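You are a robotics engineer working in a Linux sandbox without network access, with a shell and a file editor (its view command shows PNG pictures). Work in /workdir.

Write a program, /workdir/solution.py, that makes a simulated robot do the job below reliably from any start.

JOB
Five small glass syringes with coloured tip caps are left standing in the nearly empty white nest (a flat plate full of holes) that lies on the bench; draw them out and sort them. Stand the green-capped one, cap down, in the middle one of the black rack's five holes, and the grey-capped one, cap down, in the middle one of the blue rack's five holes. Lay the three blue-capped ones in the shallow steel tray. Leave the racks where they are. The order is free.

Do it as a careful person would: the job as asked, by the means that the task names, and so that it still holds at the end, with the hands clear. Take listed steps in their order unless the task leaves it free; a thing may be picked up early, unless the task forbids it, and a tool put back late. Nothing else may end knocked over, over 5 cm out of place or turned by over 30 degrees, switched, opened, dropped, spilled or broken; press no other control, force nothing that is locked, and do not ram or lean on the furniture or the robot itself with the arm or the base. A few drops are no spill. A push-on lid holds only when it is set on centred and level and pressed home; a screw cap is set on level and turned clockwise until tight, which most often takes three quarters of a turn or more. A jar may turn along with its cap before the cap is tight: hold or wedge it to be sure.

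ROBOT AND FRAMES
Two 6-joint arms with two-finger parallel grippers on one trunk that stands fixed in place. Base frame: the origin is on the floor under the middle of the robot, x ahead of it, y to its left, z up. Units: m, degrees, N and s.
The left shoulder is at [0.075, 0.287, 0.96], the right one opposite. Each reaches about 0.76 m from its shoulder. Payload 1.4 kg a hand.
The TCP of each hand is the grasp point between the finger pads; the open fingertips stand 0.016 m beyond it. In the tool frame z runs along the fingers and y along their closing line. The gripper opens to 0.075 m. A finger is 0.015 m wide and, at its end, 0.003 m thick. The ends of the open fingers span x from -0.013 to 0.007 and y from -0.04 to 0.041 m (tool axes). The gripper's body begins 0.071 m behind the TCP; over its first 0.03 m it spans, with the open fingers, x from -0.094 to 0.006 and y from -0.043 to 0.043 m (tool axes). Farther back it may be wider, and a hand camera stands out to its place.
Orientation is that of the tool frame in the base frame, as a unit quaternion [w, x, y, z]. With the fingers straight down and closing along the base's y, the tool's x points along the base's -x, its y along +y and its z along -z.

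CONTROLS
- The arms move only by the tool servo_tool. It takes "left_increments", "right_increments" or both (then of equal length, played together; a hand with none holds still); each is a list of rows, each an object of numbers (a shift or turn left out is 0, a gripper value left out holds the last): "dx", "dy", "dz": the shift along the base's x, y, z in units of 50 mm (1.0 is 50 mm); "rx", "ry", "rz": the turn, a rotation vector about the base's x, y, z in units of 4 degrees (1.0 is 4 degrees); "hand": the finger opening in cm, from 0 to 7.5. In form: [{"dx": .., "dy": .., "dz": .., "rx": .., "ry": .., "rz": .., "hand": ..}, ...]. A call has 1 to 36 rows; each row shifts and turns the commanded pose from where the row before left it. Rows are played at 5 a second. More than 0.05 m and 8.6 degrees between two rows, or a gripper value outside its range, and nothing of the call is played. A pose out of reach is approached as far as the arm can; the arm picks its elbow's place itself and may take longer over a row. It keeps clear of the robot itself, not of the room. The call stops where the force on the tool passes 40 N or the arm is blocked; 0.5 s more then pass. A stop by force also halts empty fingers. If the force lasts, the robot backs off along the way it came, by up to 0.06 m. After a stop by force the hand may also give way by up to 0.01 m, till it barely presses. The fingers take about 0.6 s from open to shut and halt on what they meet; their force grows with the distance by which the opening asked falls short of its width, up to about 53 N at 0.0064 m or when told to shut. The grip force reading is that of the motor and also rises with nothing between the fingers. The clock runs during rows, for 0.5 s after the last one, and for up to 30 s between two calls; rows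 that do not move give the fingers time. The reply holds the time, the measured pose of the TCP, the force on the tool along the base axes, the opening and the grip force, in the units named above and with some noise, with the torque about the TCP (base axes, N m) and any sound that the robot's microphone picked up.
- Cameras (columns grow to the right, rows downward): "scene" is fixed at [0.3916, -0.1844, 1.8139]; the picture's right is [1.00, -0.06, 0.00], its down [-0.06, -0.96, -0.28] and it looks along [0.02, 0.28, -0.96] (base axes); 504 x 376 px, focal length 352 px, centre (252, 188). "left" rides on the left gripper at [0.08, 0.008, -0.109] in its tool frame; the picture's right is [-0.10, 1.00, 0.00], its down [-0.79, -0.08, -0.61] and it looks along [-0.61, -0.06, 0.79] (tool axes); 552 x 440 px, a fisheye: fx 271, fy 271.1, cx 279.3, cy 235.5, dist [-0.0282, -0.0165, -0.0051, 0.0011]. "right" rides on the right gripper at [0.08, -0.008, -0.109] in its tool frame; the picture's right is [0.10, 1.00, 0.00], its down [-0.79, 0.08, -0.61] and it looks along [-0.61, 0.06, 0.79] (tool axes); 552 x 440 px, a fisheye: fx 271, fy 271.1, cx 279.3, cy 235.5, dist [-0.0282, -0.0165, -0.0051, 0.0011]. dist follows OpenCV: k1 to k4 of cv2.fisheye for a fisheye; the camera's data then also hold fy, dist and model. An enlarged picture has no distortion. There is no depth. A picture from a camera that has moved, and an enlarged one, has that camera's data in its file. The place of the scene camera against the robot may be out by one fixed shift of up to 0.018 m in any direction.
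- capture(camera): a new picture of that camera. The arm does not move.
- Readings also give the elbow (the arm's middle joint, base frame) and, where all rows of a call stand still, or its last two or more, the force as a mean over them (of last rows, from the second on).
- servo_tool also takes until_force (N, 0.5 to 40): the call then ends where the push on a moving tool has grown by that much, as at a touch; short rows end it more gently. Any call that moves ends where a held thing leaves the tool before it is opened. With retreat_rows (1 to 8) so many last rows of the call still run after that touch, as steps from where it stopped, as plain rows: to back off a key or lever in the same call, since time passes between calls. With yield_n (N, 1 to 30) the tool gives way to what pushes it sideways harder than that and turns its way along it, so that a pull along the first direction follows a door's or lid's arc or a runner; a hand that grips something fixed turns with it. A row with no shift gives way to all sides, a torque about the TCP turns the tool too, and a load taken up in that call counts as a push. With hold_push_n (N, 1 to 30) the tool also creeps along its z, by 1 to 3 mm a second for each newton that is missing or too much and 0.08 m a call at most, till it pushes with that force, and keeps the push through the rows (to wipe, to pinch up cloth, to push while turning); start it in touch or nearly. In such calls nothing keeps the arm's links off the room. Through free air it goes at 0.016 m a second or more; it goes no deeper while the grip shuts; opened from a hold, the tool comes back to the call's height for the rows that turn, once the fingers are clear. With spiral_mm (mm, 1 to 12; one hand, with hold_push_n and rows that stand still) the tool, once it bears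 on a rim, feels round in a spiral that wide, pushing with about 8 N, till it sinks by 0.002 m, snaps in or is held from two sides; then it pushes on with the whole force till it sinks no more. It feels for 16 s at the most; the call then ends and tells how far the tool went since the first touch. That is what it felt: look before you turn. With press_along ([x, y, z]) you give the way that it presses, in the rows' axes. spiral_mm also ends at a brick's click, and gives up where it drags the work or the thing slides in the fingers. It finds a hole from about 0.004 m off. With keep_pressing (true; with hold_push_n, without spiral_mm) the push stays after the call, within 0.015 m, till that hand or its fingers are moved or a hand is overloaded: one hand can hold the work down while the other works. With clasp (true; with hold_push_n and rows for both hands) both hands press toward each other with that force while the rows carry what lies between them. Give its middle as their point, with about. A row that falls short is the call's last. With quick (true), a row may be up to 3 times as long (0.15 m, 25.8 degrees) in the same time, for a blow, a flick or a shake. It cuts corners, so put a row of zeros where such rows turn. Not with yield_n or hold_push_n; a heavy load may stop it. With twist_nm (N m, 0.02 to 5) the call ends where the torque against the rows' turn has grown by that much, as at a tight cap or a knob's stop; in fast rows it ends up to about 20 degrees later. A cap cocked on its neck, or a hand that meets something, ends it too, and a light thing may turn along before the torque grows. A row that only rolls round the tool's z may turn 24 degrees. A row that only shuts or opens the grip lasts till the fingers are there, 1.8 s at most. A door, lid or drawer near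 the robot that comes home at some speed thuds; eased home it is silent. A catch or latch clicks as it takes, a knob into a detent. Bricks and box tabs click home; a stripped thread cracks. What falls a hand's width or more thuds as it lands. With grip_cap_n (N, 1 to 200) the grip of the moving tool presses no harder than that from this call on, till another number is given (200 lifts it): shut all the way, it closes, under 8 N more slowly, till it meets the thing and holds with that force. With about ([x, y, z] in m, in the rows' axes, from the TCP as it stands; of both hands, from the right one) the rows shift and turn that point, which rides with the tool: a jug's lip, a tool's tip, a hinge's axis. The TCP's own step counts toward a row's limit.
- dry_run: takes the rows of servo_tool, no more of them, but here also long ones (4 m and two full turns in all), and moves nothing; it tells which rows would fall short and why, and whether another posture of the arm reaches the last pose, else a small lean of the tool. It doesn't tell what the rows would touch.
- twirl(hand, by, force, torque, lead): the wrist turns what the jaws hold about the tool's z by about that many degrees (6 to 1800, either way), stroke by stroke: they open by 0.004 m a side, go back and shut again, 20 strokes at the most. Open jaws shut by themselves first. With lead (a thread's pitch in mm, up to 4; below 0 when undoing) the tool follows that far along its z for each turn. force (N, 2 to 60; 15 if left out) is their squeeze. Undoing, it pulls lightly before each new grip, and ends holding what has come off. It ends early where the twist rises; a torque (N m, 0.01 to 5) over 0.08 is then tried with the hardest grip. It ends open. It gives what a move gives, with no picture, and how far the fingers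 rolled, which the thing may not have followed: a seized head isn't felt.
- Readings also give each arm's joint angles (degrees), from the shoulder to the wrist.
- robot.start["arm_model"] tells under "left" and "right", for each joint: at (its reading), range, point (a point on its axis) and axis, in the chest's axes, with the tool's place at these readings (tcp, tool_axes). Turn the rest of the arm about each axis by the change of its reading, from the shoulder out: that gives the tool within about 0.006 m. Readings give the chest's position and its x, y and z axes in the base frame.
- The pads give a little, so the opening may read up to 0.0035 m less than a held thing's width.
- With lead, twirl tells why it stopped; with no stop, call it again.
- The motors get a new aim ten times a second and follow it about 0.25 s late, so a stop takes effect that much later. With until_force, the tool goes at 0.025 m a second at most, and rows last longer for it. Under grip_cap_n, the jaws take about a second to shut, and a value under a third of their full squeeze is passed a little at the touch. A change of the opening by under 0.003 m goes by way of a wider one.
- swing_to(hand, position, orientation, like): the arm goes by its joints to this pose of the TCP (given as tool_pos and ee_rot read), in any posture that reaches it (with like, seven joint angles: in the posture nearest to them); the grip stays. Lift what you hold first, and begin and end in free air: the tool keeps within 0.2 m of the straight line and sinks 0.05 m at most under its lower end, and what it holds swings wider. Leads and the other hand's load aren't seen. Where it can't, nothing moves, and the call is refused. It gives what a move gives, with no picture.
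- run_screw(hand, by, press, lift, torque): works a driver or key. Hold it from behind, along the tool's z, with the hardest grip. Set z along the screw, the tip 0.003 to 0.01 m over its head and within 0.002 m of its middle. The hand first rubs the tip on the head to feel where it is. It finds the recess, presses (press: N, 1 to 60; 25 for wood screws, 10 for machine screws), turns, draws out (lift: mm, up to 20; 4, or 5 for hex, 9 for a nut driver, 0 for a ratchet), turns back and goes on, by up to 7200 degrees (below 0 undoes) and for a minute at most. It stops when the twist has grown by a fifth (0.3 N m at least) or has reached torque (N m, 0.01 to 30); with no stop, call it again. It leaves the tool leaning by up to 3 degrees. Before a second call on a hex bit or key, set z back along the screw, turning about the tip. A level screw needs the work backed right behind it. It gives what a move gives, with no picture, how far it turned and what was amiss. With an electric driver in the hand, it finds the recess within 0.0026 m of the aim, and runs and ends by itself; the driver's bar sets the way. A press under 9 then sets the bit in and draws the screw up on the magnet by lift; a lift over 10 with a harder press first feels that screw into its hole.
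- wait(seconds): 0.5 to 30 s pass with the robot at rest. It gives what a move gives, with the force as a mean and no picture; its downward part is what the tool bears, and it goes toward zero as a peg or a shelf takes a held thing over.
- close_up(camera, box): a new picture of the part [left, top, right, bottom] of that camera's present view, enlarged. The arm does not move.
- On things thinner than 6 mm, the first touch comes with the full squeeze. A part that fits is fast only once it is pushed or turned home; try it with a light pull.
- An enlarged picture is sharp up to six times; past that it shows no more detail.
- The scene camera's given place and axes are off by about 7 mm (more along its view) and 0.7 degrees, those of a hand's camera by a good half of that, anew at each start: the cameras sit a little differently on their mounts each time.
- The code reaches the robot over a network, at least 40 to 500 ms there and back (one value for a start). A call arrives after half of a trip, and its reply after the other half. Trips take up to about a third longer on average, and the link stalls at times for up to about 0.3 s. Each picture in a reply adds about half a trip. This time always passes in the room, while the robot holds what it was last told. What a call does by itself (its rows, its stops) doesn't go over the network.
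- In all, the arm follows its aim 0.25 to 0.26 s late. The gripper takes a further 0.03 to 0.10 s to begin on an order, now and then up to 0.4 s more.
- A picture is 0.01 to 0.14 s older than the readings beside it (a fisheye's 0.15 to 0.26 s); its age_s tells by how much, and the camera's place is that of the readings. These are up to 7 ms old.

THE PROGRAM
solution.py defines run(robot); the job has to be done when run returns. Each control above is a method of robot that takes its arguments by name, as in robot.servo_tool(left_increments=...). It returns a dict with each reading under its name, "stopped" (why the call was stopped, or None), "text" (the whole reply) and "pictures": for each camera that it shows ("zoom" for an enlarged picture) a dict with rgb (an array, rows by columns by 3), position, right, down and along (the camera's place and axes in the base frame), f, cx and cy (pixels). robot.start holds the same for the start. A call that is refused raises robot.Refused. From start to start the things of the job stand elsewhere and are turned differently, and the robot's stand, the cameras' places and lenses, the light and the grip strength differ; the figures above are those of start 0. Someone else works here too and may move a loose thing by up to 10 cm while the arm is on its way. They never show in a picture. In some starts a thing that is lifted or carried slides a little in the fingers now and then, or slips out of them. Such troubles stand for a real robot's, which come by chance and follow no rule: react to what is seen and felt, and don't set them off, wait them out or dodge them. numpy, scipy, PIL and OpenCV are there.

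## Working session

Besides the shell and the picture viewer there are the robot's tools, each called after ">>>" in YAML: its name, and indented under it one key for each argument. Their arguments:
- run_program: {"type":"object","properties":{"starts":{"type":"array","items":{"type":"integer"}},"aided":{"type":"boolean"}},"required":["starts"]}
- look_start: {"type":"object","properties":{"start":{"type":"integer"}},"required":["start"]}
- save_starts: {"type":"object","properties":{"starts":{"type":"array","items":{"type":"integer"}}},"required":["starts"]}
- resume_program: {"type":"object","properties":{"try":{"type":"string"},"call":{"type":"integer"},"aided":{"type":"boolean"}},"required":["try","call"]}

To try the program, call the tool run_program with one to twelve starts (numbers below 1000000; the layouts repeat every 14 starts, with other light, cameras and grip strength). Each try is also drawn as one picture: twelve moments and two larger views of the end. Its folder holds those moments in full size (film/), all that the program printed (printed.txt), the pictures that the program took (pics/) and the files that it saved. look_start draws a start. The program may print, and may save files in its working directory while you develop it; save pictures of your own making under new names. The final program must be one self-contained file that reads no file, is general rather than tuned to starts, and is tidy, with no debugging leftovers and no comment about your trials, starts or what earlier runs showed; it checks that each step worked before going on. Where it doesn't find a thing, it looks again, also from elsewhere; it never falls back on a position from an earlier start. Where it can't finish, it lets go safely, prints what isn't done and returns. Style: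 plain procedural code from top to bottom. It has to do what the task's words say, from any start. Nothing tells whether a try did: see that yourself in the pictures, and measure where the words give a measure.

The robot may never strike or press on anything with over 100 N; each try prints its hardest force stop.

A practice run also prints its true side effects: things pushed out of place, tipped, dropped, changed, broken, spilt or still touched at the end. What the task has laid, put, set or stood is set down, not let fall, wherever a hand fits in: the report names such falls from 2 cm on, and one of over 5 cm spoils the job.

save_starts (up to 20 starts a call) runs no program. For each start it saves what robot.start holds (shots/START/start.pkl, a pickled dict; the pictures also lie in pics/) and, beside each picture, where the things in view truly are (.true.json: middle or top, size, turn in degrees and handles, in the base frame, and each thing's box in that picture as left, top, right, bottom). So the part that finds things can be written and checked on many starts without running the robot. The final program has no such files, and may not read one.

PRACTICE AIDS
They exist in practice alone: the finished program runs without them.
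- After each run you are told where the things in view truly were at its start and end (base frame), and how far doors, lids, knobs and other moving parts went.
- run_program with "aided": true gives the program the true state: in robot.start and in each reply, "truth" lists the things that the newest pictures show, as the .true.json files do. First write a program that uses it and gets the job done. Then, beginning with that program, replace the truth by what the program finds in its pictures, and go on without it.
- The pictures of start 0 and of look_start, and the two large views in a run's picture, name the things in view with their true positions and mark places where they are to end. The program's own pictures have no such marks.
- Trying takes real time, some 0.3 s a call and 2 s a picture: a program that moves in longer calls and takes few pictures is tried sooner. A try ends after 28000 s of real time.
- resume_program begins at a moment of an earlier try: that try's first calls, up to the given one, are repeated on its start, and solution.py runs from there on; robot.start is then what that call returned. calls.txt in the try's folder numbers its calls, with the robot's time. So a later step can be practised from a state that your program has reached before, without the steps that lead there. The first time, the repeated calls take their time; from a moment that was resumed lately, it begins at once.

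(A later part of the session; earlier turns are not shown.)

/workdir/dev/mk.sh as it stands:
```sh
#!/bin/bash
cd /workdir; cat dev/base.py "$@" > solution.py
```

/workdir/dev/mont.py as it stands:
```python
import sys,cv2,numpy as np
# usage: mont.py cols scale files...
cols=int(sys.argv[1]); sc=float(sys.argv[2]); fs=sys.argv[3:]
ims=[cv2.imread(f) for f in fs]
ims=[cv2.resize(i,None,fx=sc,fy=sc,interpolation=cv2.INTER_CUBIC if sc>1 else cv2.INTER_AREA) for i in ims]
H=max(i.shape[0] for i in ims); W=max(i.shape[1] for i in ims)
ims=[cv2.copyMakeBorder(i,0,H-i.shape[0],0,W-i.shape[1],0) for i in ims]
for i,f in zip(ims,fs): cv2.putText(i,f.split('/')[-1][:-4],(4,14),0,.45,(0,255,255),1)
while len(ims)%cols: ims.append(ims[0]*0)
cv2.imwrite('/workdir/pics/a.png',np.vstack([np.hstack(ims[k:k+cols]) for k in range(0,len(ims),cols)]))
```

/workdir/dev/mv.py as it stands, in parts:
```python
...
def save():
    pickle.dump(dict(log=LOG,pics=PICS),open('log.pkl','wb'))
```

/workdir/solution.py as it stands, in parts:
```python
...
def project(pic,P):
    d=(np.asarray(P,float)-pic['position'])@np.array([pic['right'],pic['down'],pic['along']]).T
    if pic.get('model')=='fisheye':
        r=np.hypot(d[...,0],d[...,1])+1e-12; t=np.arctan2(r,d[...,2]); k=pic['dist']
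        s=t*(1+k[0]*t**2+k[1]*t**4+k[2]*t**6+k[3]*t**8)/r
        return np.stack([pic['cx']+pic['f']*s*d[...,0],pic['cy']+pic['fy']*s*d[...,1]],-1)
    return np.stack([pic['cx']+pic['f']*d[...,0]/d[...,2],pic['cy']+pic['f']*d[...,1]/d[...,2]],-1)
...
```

```bash
cd /workdir; cat dev/vis.py dev/rack.py; cat dev/e5.py
```

```text
from scipy.optimize import least_squares
from scipy import ndimage
BENCH=.8
RING_Z=BENCH+.017
PITCH=.02
JJ,II=np.divmod(np.arange(100),10)
HOLES=np.stack([(II-4.5)*PITCH+np.where(JJ%2==0,.005,-.005),(JJ-4.5)*PITCH*np.sqrt(.75),np.full(100,RING_Z)],1)
def campose(pic):
    T=np.eye(4); T[:3,:3]=Rot.from_matrix(np.array([pic['right'],pic['down'],pic['along']]).T).as_matrix(); T[:3,3]=pic['position']; return T
def frame(p,R=np.eye(3)):
    T=np.eye(4); T[:3,:3]=R; T[:3,3]=p; return T
inv=np.linalg.inv
def apply(T,P): return np.asarray(P)@T[:3,:3].T+T[:3,3]
def proj(pic,C,P):
    d=(np.asarray(P,float)-C[:3,3])@C[:3,:3]
    if pic.get('model')=='fisheye':
        r=np.hypot(d[...,0],d[...,1])+1e-12; t=np.arctan2(r,d[...,2]); k=pic['dist']
        s=t*(1+k[0]*t**2+k[1]*t**4+k[2]*t**6+k[3]*t**8)/r
    else: s=1/np.maximum(d[...,2],1e-4)
    return np.stack([pic['cx']+pic['f']*s*d[...,0],pic['cy']+pic['f']*s*d[...,1]],-1)-.5
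def rays(pic,C,uv):
    m=(np.asarray(uv,float)+.5-[pic['cx'],pic['cy']])/pic['f']
    if pic.get('model')=='fisheye':
        rd=np.linalg.norm(m,axis=-1,keepdims=True)+1e-12; t=rd.copy(); k=pic['dist']
        for _ in range(8): t=rd/(1+k[0]*t**2+k[1]*t**4+k[2]*t**6+k[3]*t**8)
        m=m*np.tan(t)/rd
    d=np.concatenate([m,np.ones_like(m[...,:1])],-1)@C[:3,:3].T
    return d/np.linalg.norm(d,axis=-1,keepdims=True)
def onplane(pic,C,uv,z):
    d=rays(pic,C,uv); return C[:3,3]+d*((z-C[2,3])/d[...,2:])
def grey(pic): return pic['rgb'].astype(np.float32).mean(2)
def topview(pic,C,img,lo,hi,z,res):
    xs=np.arange(lo[0],hi[0],res); ys=np.arange(lo[1],hi[1],res)
    P=np.stack([*np.meshgrid(xs,ys),np.full((len(ys),len(xs)),z)],-1)
    uv=proj(pic,C,P).astype(np.float32)
    ok=(uv[...,0]>1)&(uv[...,1]>1)&(uv[...,0]<img.shape[1]-2)&(uv[...,1]<img.shape[0]-2)
    return cv2.remap(img,uv[...,0],uv[...,1],cv2.INTER_LINEAR,borderMode=cv2.BORDER_REPLICATE),ok
R_IN,R_OUT=.0058,.008
def ring_score(top,res,soft):
    g=cv2.GaussianBlur(np.log(top+20),(0,0),.8)
    gx=cv2.Sobel(g,cv2.CV_32F,1,0)/8/res*.001; gy=cv2.Sobel(g,cv2.CV_32F,0,1)/8/res*.001
    m=np.hypot(gx,gy)+.08; gx/=m; gy/=m
    n=int(.011/res); y,x=np.mgrid[-n:n+1,-n:n+1]*res; r=np.hypot(x,y)+1e-9
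    w=np.exp(-.5*((r-R_IN)/soft)**2)-np.exp(-.5*((r-R_OUT)/soft)**2); w/=abs(w).sum()
    return cv2.filter2D(gx,-1,w*x/r)+cv2.filter2D(gy,-1,w*y/r)
def ring_peaks(pic,C,lo,hi,res=.0005,soft=.0005,least=.2):
    top,ok=topview(pic,C,grey(pic),lo,hi,RING_Z,res)
    s=ring_score(top,res,soft); s[~cv2.erode(ok.astype(np.uint8),np.ones((3,3)),iterations=int(.008/res)).astype(bool)]=0
    s[[0,-1]]=0; s[:,[0,-1]]=0
    v,u=np.nonzero((s==ndimage.maximum_filter(s,int(.022/res)))&(s>least))
    du=(s[v,u+1]-s[v,u-1])/(2*(2*s[v,u]-s[v,u+1]-s[v,u-1])+1e-9); dv=(s[v+1,u]-s[v-1,u])/(2*(2*s[v,u]-s[v+1,u]-s[v-1,u])+1e-9)
    return np.stack([lo[0]+(u+du)*res,lo[1]+(v+dv)*res,np.full(len(u),RING_Z)],1),s[v,u],top,s
def nudge(C,x,about):
    D=frame(x[:3]+about,Rot.from_rotvec(x[3:]).as_matrix())@frame(-about); return D@C
def solve_pose(pic,C,P,uv,scale=1.):
    c=P.mean(0)
    f=lambda x:(proj(pic,nudge(C,x,c),P)-uv).ravel()
    x=least_squares(f,np.zeros(6),loss='cauchy',f_scale=scale,x_scale=[.001]*3+[.01]*3).x
    return nudge(C,x,c),np.linalg.norm(f(x).reshape(-1,2),axis=1)
def grow(Q,sc):
    """index ring candidates on a hexagonal lattice"""
    best={}
    A=np.array([[1,0],[.5,np.sqrt(.75)]])*PITCH
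    for seed in np.argsort(-sc)[:12]:
        d=Q-Q[seed]; r=np.linalg.norm(d,axis=1); near=np.nonzero((r>.7*PITCH)&(r<1.3*PITCH))[0]
        if len(near)<5: continue
        a=np.angle(np.exp(6j*np.arctan2(d[near,1],d[near,0])).sum())/6
        L=d@inv(A@rz(a)[:2,:2].T)
        for rad in (1.3,2.2,3.2,4.6,6.2,8.2,12,12):
            K=np.round(L); ok=(np.linalg.norm((L-K)@A,axis=1)<(.3 if rad<2 else .17)*PITCH)&(np.linalg.norm(K@A,axis=1)<rad*PITCH)
            if ok.sum()<5: break
            if rad<3: M=np.linalg.lstsq(np.c_[Q[ok],np.ones(ok.sum())],K[ok],rcond=None)[0]; L=np.c_[Q,np.ones(len(Q))]@M
            else:
                H=cv2.findHomography(Q[ok]*50,K[ok])[0]
                if H is None: break
                L=cv2.perspectiveTransform(Q[None]*50,H)[0]
        if ok.sum()>len(best): best={i:K[i]@A for i in np.nonzero(ok)[0]}
    return np.array(list(best),int),np.array(list(best.values())).reshape(-1,2)
def track_nest(pic,C,rounds=3):
    for k in range(rounds):
        Q,sc,top,s=ring_peaks(pic,C,(-.11,-.095),(.11,.095))
        if len(Q)<8: return None
        d=np.linalg.norm(Q[:,None]-HOLES,axis=2); ok=d.min(1)<(.007 if k==0 else .003)
        if ok.sum()<8: return None
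        P=HOLES[d.argmin(1)[ok]]; C,e=solve_pose(pic,C,P,proj(pic,C,Q[ok]))
    return C,P,e,sc[ok]
def find_nest(pic,C,lo,hi):
    Q,sc,top,s=ring_peaks(pic,C,lo,hi,res=.0007,soft=.0008,least=.15)
    idx,L=grow(Q[:,:2],sc)
    if len(idx)<25: return None
    fits=[]
    for t in range(3):
        M=L@rz(t*np.pi/3)[:2,:2].T; mid=M[np.argmin(np.linalg.norm(M-M.mean(0),axis=1))]
        for hole in HOLES:
            N=M-mid+hole[:2]; ok=np.linalg.norm(N[:,None]-HOLES[:,:2],axis=2).min(1)<.001
            fits.append((ok.sum(),N,ok))
    fits.sort(key=lambda f:-f[0]); n,N,ok=fits[0]
    P=np.c_[N[ok],np.full(n,RING_Z)]; W=Q[idx[ok]]
    a=(P-P.mean(0))[:,:2]@[1,1j]; b=(W-W.mean(0))[:,:2]@[1,1j]; yaw=np.angle((b*a.conj()).sum())
    if abs(yaw)>np.pi/2: yaw-=np.sign(yaw)*np.pi; P[:,:2]*=-1
    T=frame(W.mean(0)-rz(yaw)@P.mean(0),rz(yaw))
    Cn,e=solve_pose(pic,inv(T)@C,P,proj(pic,C,W),3.)
    return Cn,n,fits[1][0],len(idx)
G=dict(L=.07,W=.024,H=.035,X=.059,B=.0055,r=.0013,S=.001,ly=-.016,lz=.035,lp=.025,lx=0.,BW=.024,BL=.07)
STROKES=[
 [(-1.8,1.5),(-.1,2.55),(-.1,-2.4),(-1.8,-2.4),(1.5,-2.4)],
 [(-2,1.7),(-1.3,2.5),(-.2,2.65),(.8,2.2),(1,1.2),(.2,.1),(-1.3,-1),(-2,-2.25),(1.3,-2.25)],
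 [(-1.85,2.1),(-.35,2.7),(1.1,2),(1,.9),(-.45,.2),(1.2,-.5),(1.3,-1.6),(-.25,-2.35),(-1.95,-1.4)],
 [(.7,-2.35),(.7,2.55),(-2,-1.1),(1.65,-1.1)],
 [(1,2.5),(-1.6,2.5),(-1.8,.3),(-.2,.7),(1,-.1),(1.1,-1.3),(-.3,-2.2),(-1.9,-1.4)]]
def glyph(k):
    im=np.full((370,370),255,np.uint8)
    cv2.polylines(im,[np.int32(np.array(STROKES[k])*50+184.5)],False,0,50)
    return cv2.GaussianBlur(cv2.resize(im,(37,37),interpolation=cv2.INTER_AREA).astype(np.float32),(0,0),1.3)
GLYPHS=[glyph(k) for k in range(5)]
def labels(g): return np.array([[(k-2)*g['lp']+g['lx'],g['ly'],BENCH+g['lz']] for k in range(5)])
def find_digits(pic,C,g=G,span=12):
    img=grey(pic); out=[]; res=.0002
    for k,p in enumerate(labels(g)):
        half=(18+span)*res
        t,ok=topview(pic,C,img,p[:2]-half,p[:2]+half+res/2,p[2],res)
        if not ok[span:-span,span:-span].all(): continue
        s=cv2.matchTemplate(t,GLYPHS[k],cv2.TM_CCOEFF_NORMED); v,u=np.unravel_index(s[1:-1,1:-1].argmax(),(2*span-1,)*2); v+=1;u+=1
        du=(s[v,u+1]-s[v,u-1])/(2*(2*s[v,u]-s[v,u+1]-s[v,u-1])+1e-9); dv=(s[v+1,u]-s[v-1,u])/(2*(2*s[v,u]-s[v+1,u]-s[v-1,u])+1e-9)
        out.append((k,proj(pic,C,p+np.array([u+np.clip(du,-1,1)-span,v+np.clip(dv,-1,1)-span,0])*res),s[v,u]))
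    return out
def rack_boxes(g):
    L,W,H,X,B=g['L'],g['W'],g['H'],g['X'],g['B']
    return [((-L,-W,B-.002),(-X,W,H)),((X,-W,B-.002),(L,W,H)),((-g['BL'],-g['BW'],-g['S']),(g['BL'],g['BW'],B))]
def hits(boxes,o,P):
    d=P-o; out=np.zeros(len(P),bool)
    for lo,hi in boxes:
        a=(np.array(lo)+[0,0,BENCH]-o)/d; b=(np.array(hi)+[0,0,BENCH]-o)/d
        out|=np.minimum(a,b).max(1)<np.maximum(a,b).min(1)
    return out
def rack_outline(eye,g=G,keep=None):
    boxes=rack_boxes(g); Ps=[];Ns=[];Ts=[]; r=g['r']
    NN=[(4,22,14),(4,22,14),(64,22,0)]
    for b,(lo,hi) in enumerate(boxes):
        lo=np.array(lo)+[0,0,BENCH]+r; hi=np.array(hi)+[0,0,BENCH]-r
        for k in range(3):
            i,j=(k+1)%3,(k+2)%3; n=NN[b][k]
            for si in (-1,1):
                for sj in (-1,1):
                    a=lo.copy(); a[i]=(lo,hi)[si>0][i]; a[j]=(lo,hi)[sj>0][j]
                    P=np.tile(a,(n,1)); P[:,k]=lo[k]+(hi[k]-lo[k])*(np.arange(n)+1)/(n+1)
                    T=np.zeros((n,3)); T[:,k]=1
                    N=np.cross(T,P-eye); N/=np.linalg.norm(N,axis=1,keepdims=True)
                    N*=np.sign(N[:,i]*si+N[:,j]*sj)[:,None]
                    Ps.append(P+N*r); Ns.append(N); Ts.append(T)
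    P,N,T=map(np.concatenate,(Ps,Ns,Ts))
    if keep is None: keep=~hits(boxes,eye,P+N*(.0003+.45*r))&~hits(boxes,eye,P+N*.0025)
    return P[keep],N[keep],T[keep],keep
def normals(pic,C,P,N,T):
    uv=proj(pic,C,P); t=proj(pic,C,P+T*.001)-uv; o=proj(pic,C,P+N*.001)-uv
    n=t[:,::-1]*[1,-1]; n/=np.linalg.norm(n,axis=1,keepdims=True)+1e-9; s=(n*o).sum(1)
    return uv,n*np.sign(s)[:,None],abs(s)
def find_edges(img,uv,n,reach,least=.04):
    s=np.arange(-reach-1,reach+1.01,.5); pts=uv[:,None]+s[:,None]*n[:,None]
    v=ndimage.map_coordinates(img,[pts[...,1],pts[...,0]],order=1,cval=np.nan)
    g=(v[:,2:]-v[:,:-2]); s=s[1:-1]; ok=np.isfinite(g).all(1); g=np.nan_to_num(g)
    k=(g*np.exp(-.5*(s/reach)**2))[:,1:-1].argmax(1)+1; i=np.arange(len(g))
    for _ in range(2): k=np.clip(k+(g[i,k+1]>g[i,k])-(g[i,k-1]>g[i,k]).astype(int),1,len(s)-2)
    a,b,c=g[i,k-1],g[i,k],g[i,k+1]; off=s[k]+.5*np.clip((c-a)/(2*(2*b-a-c)+1e-9),-1,1)
    return uv+off[:,None]*n, ok&(b>least)&(b>=a)&(b>=c), ok
def logred(pic,s=.8): return cv2.GaussianBlur(np.sqrt(pic['rgb'][...,0].astype(np.float32))*.2,(0,0),s)
def fit_rack(pic,C,g=G,reaches=(30,20,12,8,5,3,3)):
    img=logred(pic)
    for reach in reaches:
        P,N,T,keep=rack_outline(C[:3,3],g); uv,n,mm=normals(pic,C,P,N,T)
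        e,ok,inside=find_edges(img,uv,n,reach); c=np.array([0,0,BENCH+.03])
        w=np.where(P[:,2]<BENCH+.002,.3,1.)
        dg=[d for d in find_digits(pic,C,g) if d[2]>.75] if reach<10 else []
        LP=labels(g)[[d[0] for d in dg]]; LU=np.array([d[1] for d in dg]).reshape(-1,2)
        def f(x):
            D=nudge(C,x,c)
            return np.r_[((proj(pic,D,P[ok])-e[ok])*n[ok]).sum(1)*w[ok],np.tile((proj(pic,D,LP)-LU).ravel(),6)]
        x=least_squares(f,np.zeros(6),loss='cauchy',f_scale=max(.7,reach/6),x_scale=[.001]*3+[.01]*3).x
        r=f(x); C=nudge(C,x,c)
    return C,r,ok,inside,(keep,e,n,w,dg)
def draw(pic,C,P,col=(0,0,255),im=None,k=2):
    if im is None: im=cv2.resize(pic['rgb'][...,::-1],None,fx=k,fy=k,interpolation=cv2.INTER_CUBIC)
    for u in proj(pic,C,P): cv2.circle(im,tuple(int(x) for x in np.clip((u+.5)*k-.5,-9,9999)),1,col,-1)
    return im
def run(robot):
    init(robot)
    T={}
    def park(h): jgo(h,ik(h,np.array([.06,.3*SIDE[h],1.0])+rz(SIDE[h]*np.radians(45))@[.23,0,0],tool(45*SIDE[h],5)))
    park('left'); park('right')
    r=call('capture',camera='scene'); sc=r['pictures']['scene']; PICS.append(dict(tag='scene',pic=sc,truth=r['truth']))
    for o in r['truth']: T.setdefault(o['name'],[]).append(o)
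    c=lambda n,i=0: np.array(T[n][i]['centre'])
    for n,rad in (('empty syringe nest',.14),('black sample rack',.1),('blue sample rack',.1),('steel tray',.13)):
        u=project(sc,c(n)); k=sc['f']*rad/np.linalg.norm(c(n)-sc['position'])
        box=[int(max(0,u[0]-k)),int(max(0,u[1]-k)),int(min(503,u[0]+k)),int(min(375,u[1]+k))]
        PICS.append(dict(tag='scene '+n,box=box,pic=call('close_up',camera='scene',box=box)['pictures']['zoom']))
    nest=c('empty syringe nest')
    def at(h,tgt,back,z,al,hand):
        yaw=radial(h,tgt); d=rz(np.radians(yaw))[:,0]; p=np.array([tgt[0],tgt[1],z])-d*back
        while margin(ik(h,p,tool(yaw,al)))<15: al+=3
        goto(h,p,tool(yaw,al),hand,tol=.005,n=2)
    def shot(h,tag,box=None):
        snap(h,box); PICS[-1]['tag']=tag
    for h in ('right','left'):
        at(h,nest,.17,.97,25,4); at(h,nest,.14,.935,25,4); shot(h,'B'); shot(h,'tips',[220,150,340,250])
        at(h,nest,.08,.96,35,7.5); shot(h,'A'); shot(h,'Az',[140,30,420,260])
        at(h,nest,.03,.93,50,7.5); shot(h,'C')
        if h=='right':
            for n in ('black sample rack','blue sample rack'):
                at(h,c(n),.03,.93,35,1.5); shot(h,n); shot(h,n+' z',[150,20,410,240])
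        else:
            at(h,c('steel tray'),.04,.92,20,1.5); shot(h,'tray'); shot(h,'tray z',[120,30,440,260])
        at(h,nest,.25,.99,15,4); park(h)
    save()
```

```bash
cd /workdir; ls runs/009_start1 runs/009_start1/pics; python dev/mont.py 3 1 runs/009_start{1,4,6,7,8,10}/pics/*scene*.png 2>&1 | tail -1; ls runs/009_start*/pics; cat shots/1/pics/*scene*.true.json | head -c 2500
```

```text
runs/009_start1:
calls.txt
film
film.png
pics
printed.txt
solution.py

runs/009_start1/pics:
000_left.json
000_left.png
000_right.json
000_right.png
000_scene.json
000_scene.png
004_scene.json
004_scene.png
runs/009_start1/pics:
000_left.json
000_left.png
000_right.json
000_right.png
000_scene.json
000_scene.png
004_scene.json
004_scene.png

runs/009_start10/pics:
000_left.json
000_left.png
000_right.json
000_right.png
000_scene.json
000_scene.png
004_scene.json
004_scene.png

runs/009_start4/pics:
000_left.json
000_left.png
000_right.json
000_right.png
000_scene.json
000_scene.png
003_scene.json
003_scene.png

runs/009_start6/pics:
000_left.json
000_left.png
000_right.json
000_right.png
000_scene.json
000_scene.png
004_scene.json
004_scene.png

runs/009_start7/pics:
000_left.json
000_left.png
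000_right.json
000_right.png
000_scene.json
000_scene.png
004_scene.json
004_scene.png

runs/009_start8/pics:
000_left.json
000_left.png
000_right.json
000_right.png
000_scene.json
000_scene.png
004_scene.json
004_scene.png
{"time_s": 0.0, "things": [{"name": "green capped syringe", "centre": [0.475, -0.128, 0.832], "size": [0.017, 0.017, 0.064], "yaw": -90.0, "tilt": 0, "foot_top_z": [0.8, 0.864], "box": [247, 158, 254, 168]}, {"name": "black sample rack hole 3", "top": [0.432, -0.244, 0.805], "size": [0.013, 0.013], "yaw": 106.0}, {"name": "grey capped syringe", "centre": [0.525, -0.111, 0.832], "size": [0.017, 0.017, 0.064], "yaw": -90.0, "tilt": 0, "foot_top_z": [0.8, 0.864], "box": [227, 159, 233, 169]}, {"name": "blue sample rack hole 3", "top": [0.517, -0.304, 0.805], "size": [0.013, 0.013], "yaw": 86.0}, {"name": "blue capped syringe", "centre": [0.475, -0.024, 0.832], "size": [0.017, 0.017, 0.064], "yaw": -90.0, "tilt": 0, "foot_top_z": [0.8, 0.864], "box": [235, 197, 242, 204]}, {"name": "steel tray", "centre": [0.58, 0.199, 0.809], "size": [0.17, 0.11, 0.018], "yaw": -97.0, "tilt": 0, "foot_top_z": [0.8, 0.818], "box": [141, 235, 207, 312]}, {"name": "blue capped syringe", "centre": [0.505, -0.007, 0.832], "size": [0.017, 0.017, 0.064], "yaw": -90.0, "tilt": 0, "foot_top_z": [0.8, 0.864], "box": [222, 200, 228, 207]}, {"name": "blue capped syringe", "centre": [0.535, -0.024, 0.832], "size": [0.017, 0.017, 0.064], "yaw": -90.0, "tilt": 0, "foot_top_z": [0.8, 0.864], "box": [212, 190, 220, 198]}, {"name": "black sample rack", "centre": [0.432, -0.244, 0.817], "size": [0.14, 0.048, 0.035], "yaw": 106.0, "tilt": 0, "foot_top_z": [0.8, 0.835], "box": [269, 103, 288, 157]}, {"name": "empty syringe nest", "centre": [0.5, -0.05, 0.808], "size": [0.2, 0.23, 0.017], "yaw":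 -90.0, "tilt": 0, "foot_top_z": [0.8, 0.817], "box": [182, 145, 284, 239]}, {"name": "blue sample rack", "centre": [0.517, -0.304, 0.817], "size": [0.14, 0.048, 0.035], "yaw": 86.0, "tilt": 0, "foot_top_z": [0.8, 0.835], "box": [238, 74, 272, 129]}]}
```

View /workdir/pics/a.png

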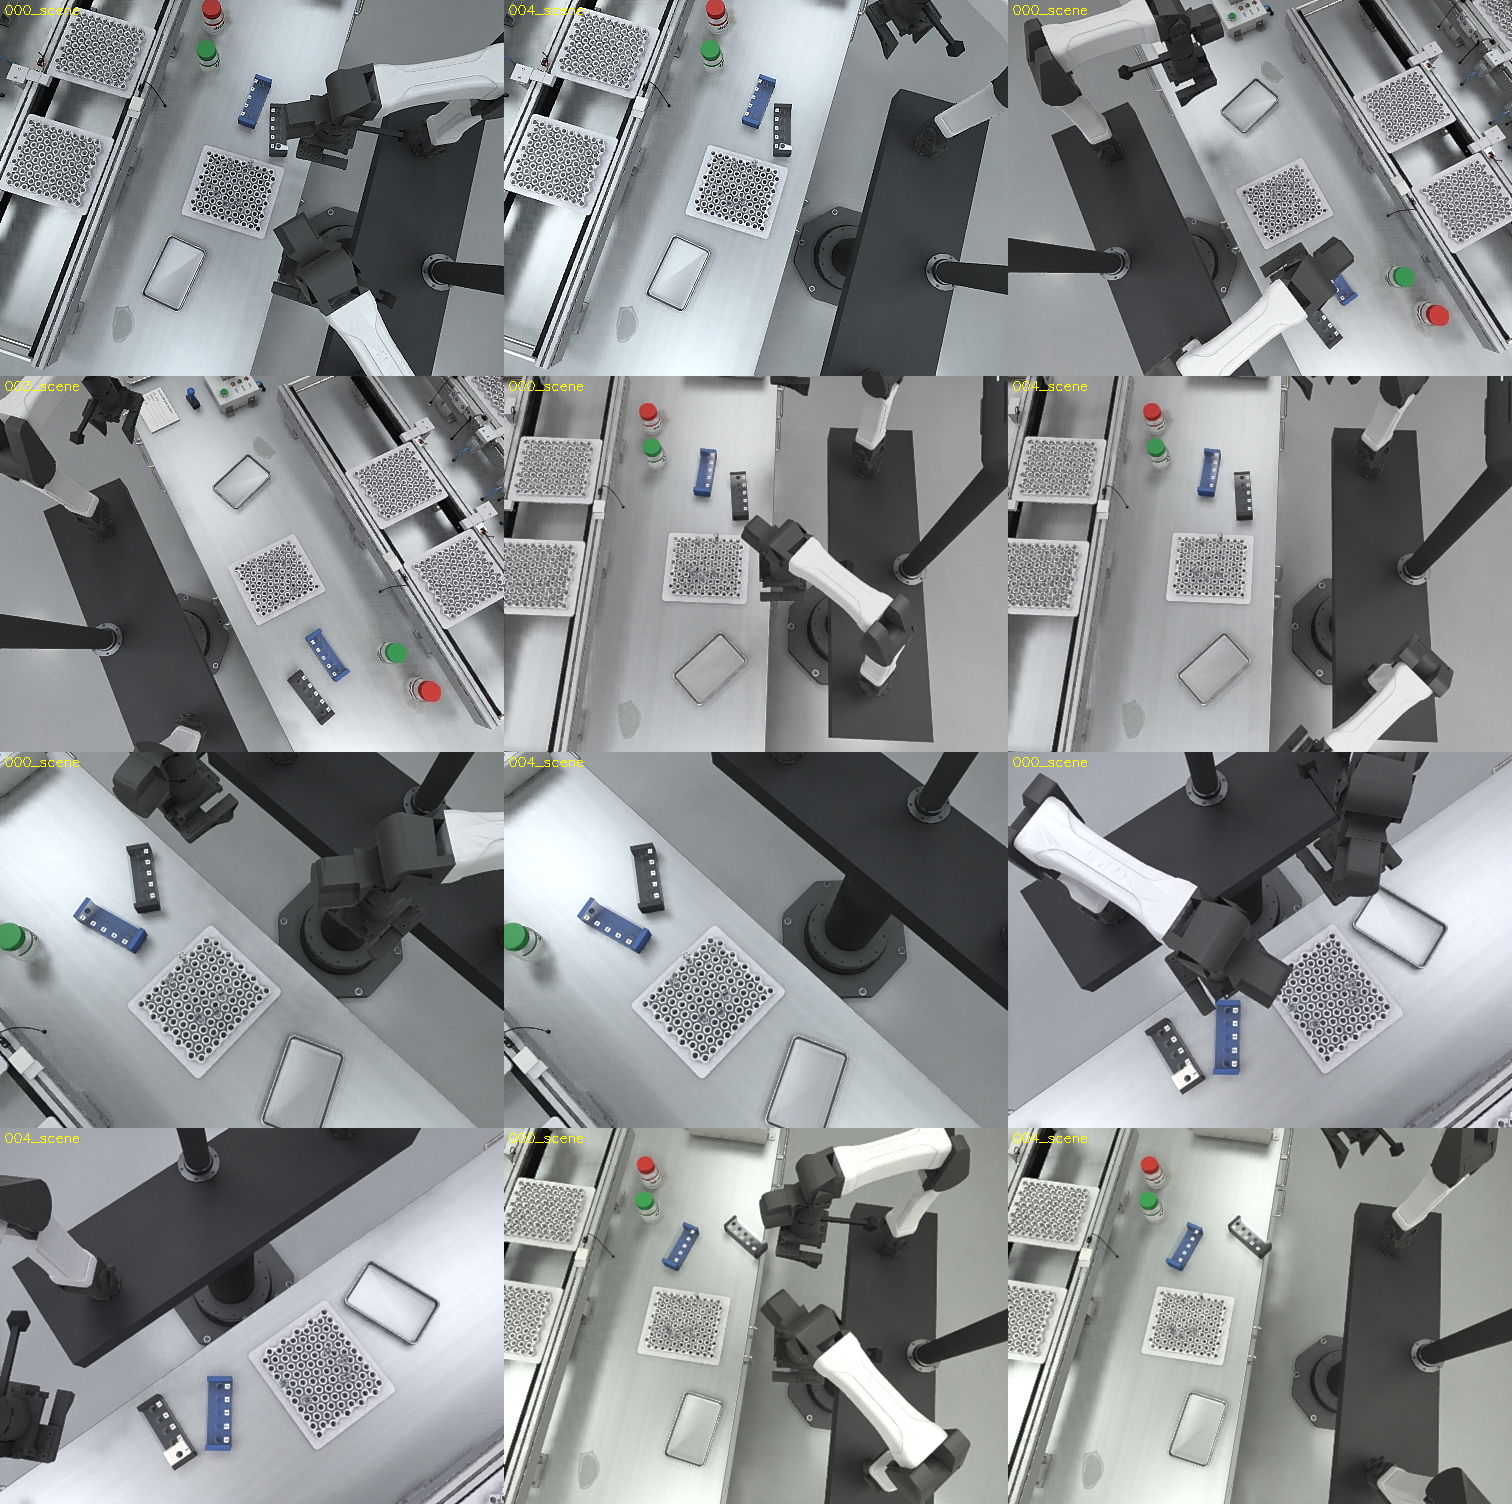

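```bash
cd /workdir; cat runs/009_start1/printed.txt; cat runs/009_start1/calls.txt; cat dev/e4.py | head -40
```

```text
Traceback (most recent call last):
  File "solution.py", line 231, in run
    u=project(sc,c(n)); k=sc['f']*rad/np.linalg.norm(c(n)-sc['position'])
                 ~^^^
  File "solution.py", line 229, in <lambda>
    c=lambda n,i=0: np.array(T[n][i]['centre'])
                             ~^^^
KeyError: 'empty syringe nest'
1 3.1 s servo_tool
2 5.5 s servo_tool
3 5.7 s capture
def run(robot):
    init(robot)
    T={}
    for o in robot.start['truth']: T.setdefault(o['name'],[]).append(o)
    c=lambda n,i=0: np.array(T[n][i]['centre'])
    nest=c('empty syringe nest'); N=frame([*nest[:2],0])
    X={'X':np.eye(4)}
    def at(h,tgt,back,z,al,hand,tol=.003,yaw=None):
        if yaw is None: yaw=radial(h,tgt)
        d=rz(np.radians(yaw))[:,0]
        W=X['X']@frame(np.array([tgt[0],tgt[1],z])-d*back,tool(yaw,al))
        goto(h,W[:3,3],W[:3,:3],hand,tol=tol)
    def look(h,find=False,box=[160,80,400,320]):
        pic=snap(h,None if find else box); C=campose(pic)
        if find: Cn=find_nest(pic,C,nest[:2]-.17,nest[:2]+.17)[0]
        else: Cn=inv(N)@inv(X['X'])@C
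        Cn,P,e,sc=track_nest(pic,Cn); X['X']=C@inv(N@Cn); PICS[-1]['Ct']=N@Cn
        print('look',len(P),np.median(e).round(2),'true tcp',(inv(X['X'])@frame(*pose(S['r'],h)))[:3,3])
    def truth(name):
        print([o for o in call('capture',camera='right')['truth'] if o['name']==name])
    goto('left',[.3,.42,1.0],tool(25,10),tol=.02)
    h='right'
    for back,z,al,dy in ((.1,1.0,35,0),(.14,.93,25,-25),(.05,.95,55,20),(.08,.96,35,0)):
        X['X']=np.eye(4); at(h,nest,back,z,al,7.5,yaw=radial(h,nest)+dy); look(h,True)
    g=c('green capped syringe')
    at(h,g,.04,.88,35,2.6); look(h)
    at(h,g,.03,.852,35,2.6); look(h)
    at(h,g,.003,.85,35,2.6,tol=.001); look(h)
    at(h,g,.003,.85,35,2.6,tol=.001); look(h); snap(h,[220,130,340,250])
    r=call('servo_tool',right_increments=[dict(hand=0)]*3,grip_cap_n=15); print(r['text'])
    look(h); snap(h,[220,130,340,250]); truth('green capped syringe')
    at(h,g,.003,.862,35,None); at(h,g,.003,.88,35,None);  look(h);truth('green capped syringe'); snap(h,[220,130,340,250])
    at(h,g,.03,.93,35,None); look(h);truth('green capped syringe')
    b=c('black sample rack')
    at(h,[.45,-.13,0],0,.93,35,None); snap(h,[220,130,340,250]); snap(h,[230,110,322,202]); truth('green capped syringe')
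    for n in ('black sample rack','blue sample rack'):
        at(h,c(n),.03,.96,25,None); snap(h); snap(h,[160,20,400,260])
        at(h,c(n),.03,.92,35,None); snap(h); snap(h,[160,20,400,260]); truth('green capped syringe')
        at(h,c(n),0,.895,35,None); snap(h); snap(h,[180,60,380,260]); truth('green capped syringe')
        at(h,c(n),.02,.94,35,None)
```

```bash
cd /workdir; cat > dev/lay.py <<'E'
LAY={0:((.55,.05),(.424,-.262,46),(.577,-.23,156),(.625,.36,-82)),1:((.5,-.05),(.432,-.244,106),(.517,-.304,86),(.58,.199,-97)),2:((.5,0),(.396,-.282,178),(.547,-.337,-47),(.561,.223,-137)),3:((.5,0),(.446,-.168,-10),(.549,-.344,-21),(.464,.293,125)),4:((.45,-.05),(.377,-.383,101),(.472,-.308,-84),(.5,.278,20)),5:((.5,-.05),(.398,-.25,-139),(.581,-.329,-77),(.42,.234,-45)),6:((.5,0),(.421,-.218,-84),(.525,-.29,-94),(.47,.276,45)),7:((.55,-.05),(.463,-.318,-125),(.578,-.288,104),(.541,.199,23)),8:((.45,-.05),(.367,-.361,178),(.397,-.26,144),(.421,.153,-159)),9:((.45,-.05),(.425,-.385,156),(.5,-.24,121),(.495,.185,151)),10:((.6,0),(.472,-.291,144),(.658,-.231,-106),(.518,.271,82)),11:((.55,.05),(.431,-.186,-86),(.631,-.143,-22),(.512,.26,-89)),12:((.5,-.05),(.411,-.403,47),(.564,-.252,-135),(.536,.268,-103)),13:((.5,0),(.418,-.34,-174),(.45,-.182,-19),(.471,.282,41))}
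NAMES=('empty syringe nest','black sample rack','blue sample rack','steel tray')
def layout(truth):
    def cost(k): return sum(np.hypot(*(np.array(o['centre'][:2])-LAY[k][NAMES.index(o['name'])][:2])) for o in truth if o['name'] in NAMES)
    return min(LAY,key=cost)
E
python - <<'E'
import re
s=open('/workdir/dev/e5.py').read()
s=s.replace("""    for o in r['truth']: T.setdefault(o['name'],[]).append(o)
    c=lambda n,i=0: np.array(T[n][i]['centre'])
""","""    k=layout(robot.start['truth']); print('layout',k,[o['name'] for o in r['truth']])
    c=lambda n: np.array([*LAY[k][NAMES.index(n)][:2],.81])
""").replace("u=project(sc,c(n)); k=sc","u=project(sc,c(n)); kk=sc").replace("u[0]-k)","u[0]-kk)").replace("u[1]-k)","u[1]-kk)").replace("u[0]+k)","u[0]+kk)").replace("u[1]+k)","u[1]+kk)")
s=s.replace("    save()","    save()")
open('/workdir/dev/e5.py','w').write(s)
E
sed -i "s/^    print(h,'goto',out.*/    if S.get('verbose'): print(h,'goto',out,np.degrees(rv(R1@R.T)).round(1))/" dev/mv.py
dev/mk.sh dev/vis.py dev/mv.py dev/lay.py dev/e5.py; tail -32 solution.py | head -14
```

```text
    def cost(k): return sum(np.hypot(*(np.array(o['centre'][:2])-LAY[k][NAMES.index(o['name'])][:2])) for o in truth if o['name'] in NAMES)
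    return min(LAY,key=cost)
def run(robot):
    init(robot)
    T={}
    def park(h): jgo(h,ik(h,np.array([.06,.3*SIDE[h],1.0])+rz(SIDE[h]*np.radians(45))@[.23,0,0],tool(45*SIDE[h],5)))
    park('left'); park('right')
    r=call('capture',camera='scene'); sc=r['pictures']['scene']; PICS.append(dict(tag='scene',pic=sc,truth=r['truth']))
    k=layout(robot.start['truth']); print('layout',k,[o['name'] for o in r['truth']])
    c=lambda n: np.array([*LAY[k][NAMES.index(n)][:2],.81])
    for n,rad in (('empty syringe nest',.14),('black sample rack',.1),('blue sample rack',.1),('steel tray',.13)):
        u=project(sc,c(n)); kk=sc['f']*rad/np.linalg.norm(c(n)-sc['position'])
        box=[int(max(0,u[0]-kk)),int(max(0,u[1]-kk)),int(min(503,u[0]+kk)),int(min(375,u[1]+kk))]
        PICS.append(dict(tag='scene '+n,box=box,pic=call('close_up',camera='scene',box=box)['pictures']['zoom']))
```

>>> run_program:
  starts: [1]
  aided: true

```text
start 1: the program ran to its end; ended at 42 s after 41 calls; force stops 0; side effects: none; picture: runs/010_start1/film.png
truly, at the start (base frame, m): green capped syringe middle [0.475, -0.128, 0.832], turned -90.0 degrees; black sample rack hole 3 top [0.432, -0.244, 0.805], turned 106.0 degrees; grey capped syringe middle [0.525, -0.111, 0.832], turned -90.0 degrees; blue sample rack hole 3 top [0.517, -0.304, 0.805], turned 86.0 degrees; blue capped syringe middle [0.475, -0.024, 0.832], turned -90.0 degrees; steel tray middle [0.58, 0.199, 0.809], turned -97.0 degrees; blue capped syringe middle [0.505, -0.007, 0.832], turned -90.0 degrees; blue capped syringe middle [0.535, -0.024, 0.832], turned -90.0 degrees; black sample rack middle [0.432, -0.244, 0.817], turned 106.0 degrees; empty syringe nest middle [0.5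, -0.05, 0.808], turned -90.0 degrees; blue sample rack middle [0.517, -0.304, 0.817], turned 86.0 degrees
truly, at the end (base frame, m): green capped syringe middle [0.475, -0.128, 0.832], turned -90.0 degrees; black sample rack hole 3 top [0.432, -0.244, 0.805], turned 106.0 degrees; grey capped syringe middle [0.525, -0.111, 0.832], turned -90.0 degrees; blue sample rack hole 3 top [0.517, -0.304, 0.805], turned 86.0 degrees; blue capped syringe middle [0.475, -0.024, 0.832], turned -90.0 degrees; steel tray middle [0.58, 0.199, 0.809], turned -97.0 degrees; blue capped syringe middle [0.505, -0.007, 0.832], turned -90.0 degrees; blue capped syringe middle [0.535, -0.024, 0.832], turned -90.0 degrees; black sample rack middle [0.432, -0.244, 0.817], turned 106.0 degrees; blue sample rack middle [0.517, -0.304, 0.817], turned 86.0 degrees
truly, parts that move: green start button slides from 0 (shut) to 4 (open) mm: -0 at the start, -0 to -0 on the way, -0 at the end; row lifter switch turns from -45 (shut) to 45 (open) degrees: 45 at the start, 45 to 45 on the way, 45 at the end; red emergency stop button slides from 0 (shut) to 7 (open) mm: 0 at the start, 0 to 0 on the way, 0 at the end; nest stops switch turns from -45 (shut) to 45 (open) degrees: -45 at the start, -45 to -45 on the way, -45 at the end
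layout 1 ['green capped syringe', 'black sample rack hole 3', 'grey capped syringe', 'blue sample rack hole 3', 'blue capped syringe', 'steel tray', 'blue capped syringe', 'blue capped syringe', 'batch record pad', 'black sample rack', 'row lifter switch', 'blue sample rack', 'pre-inked stamp', 'red emergency stop button', 'nest stops switch', 'green start button']
```

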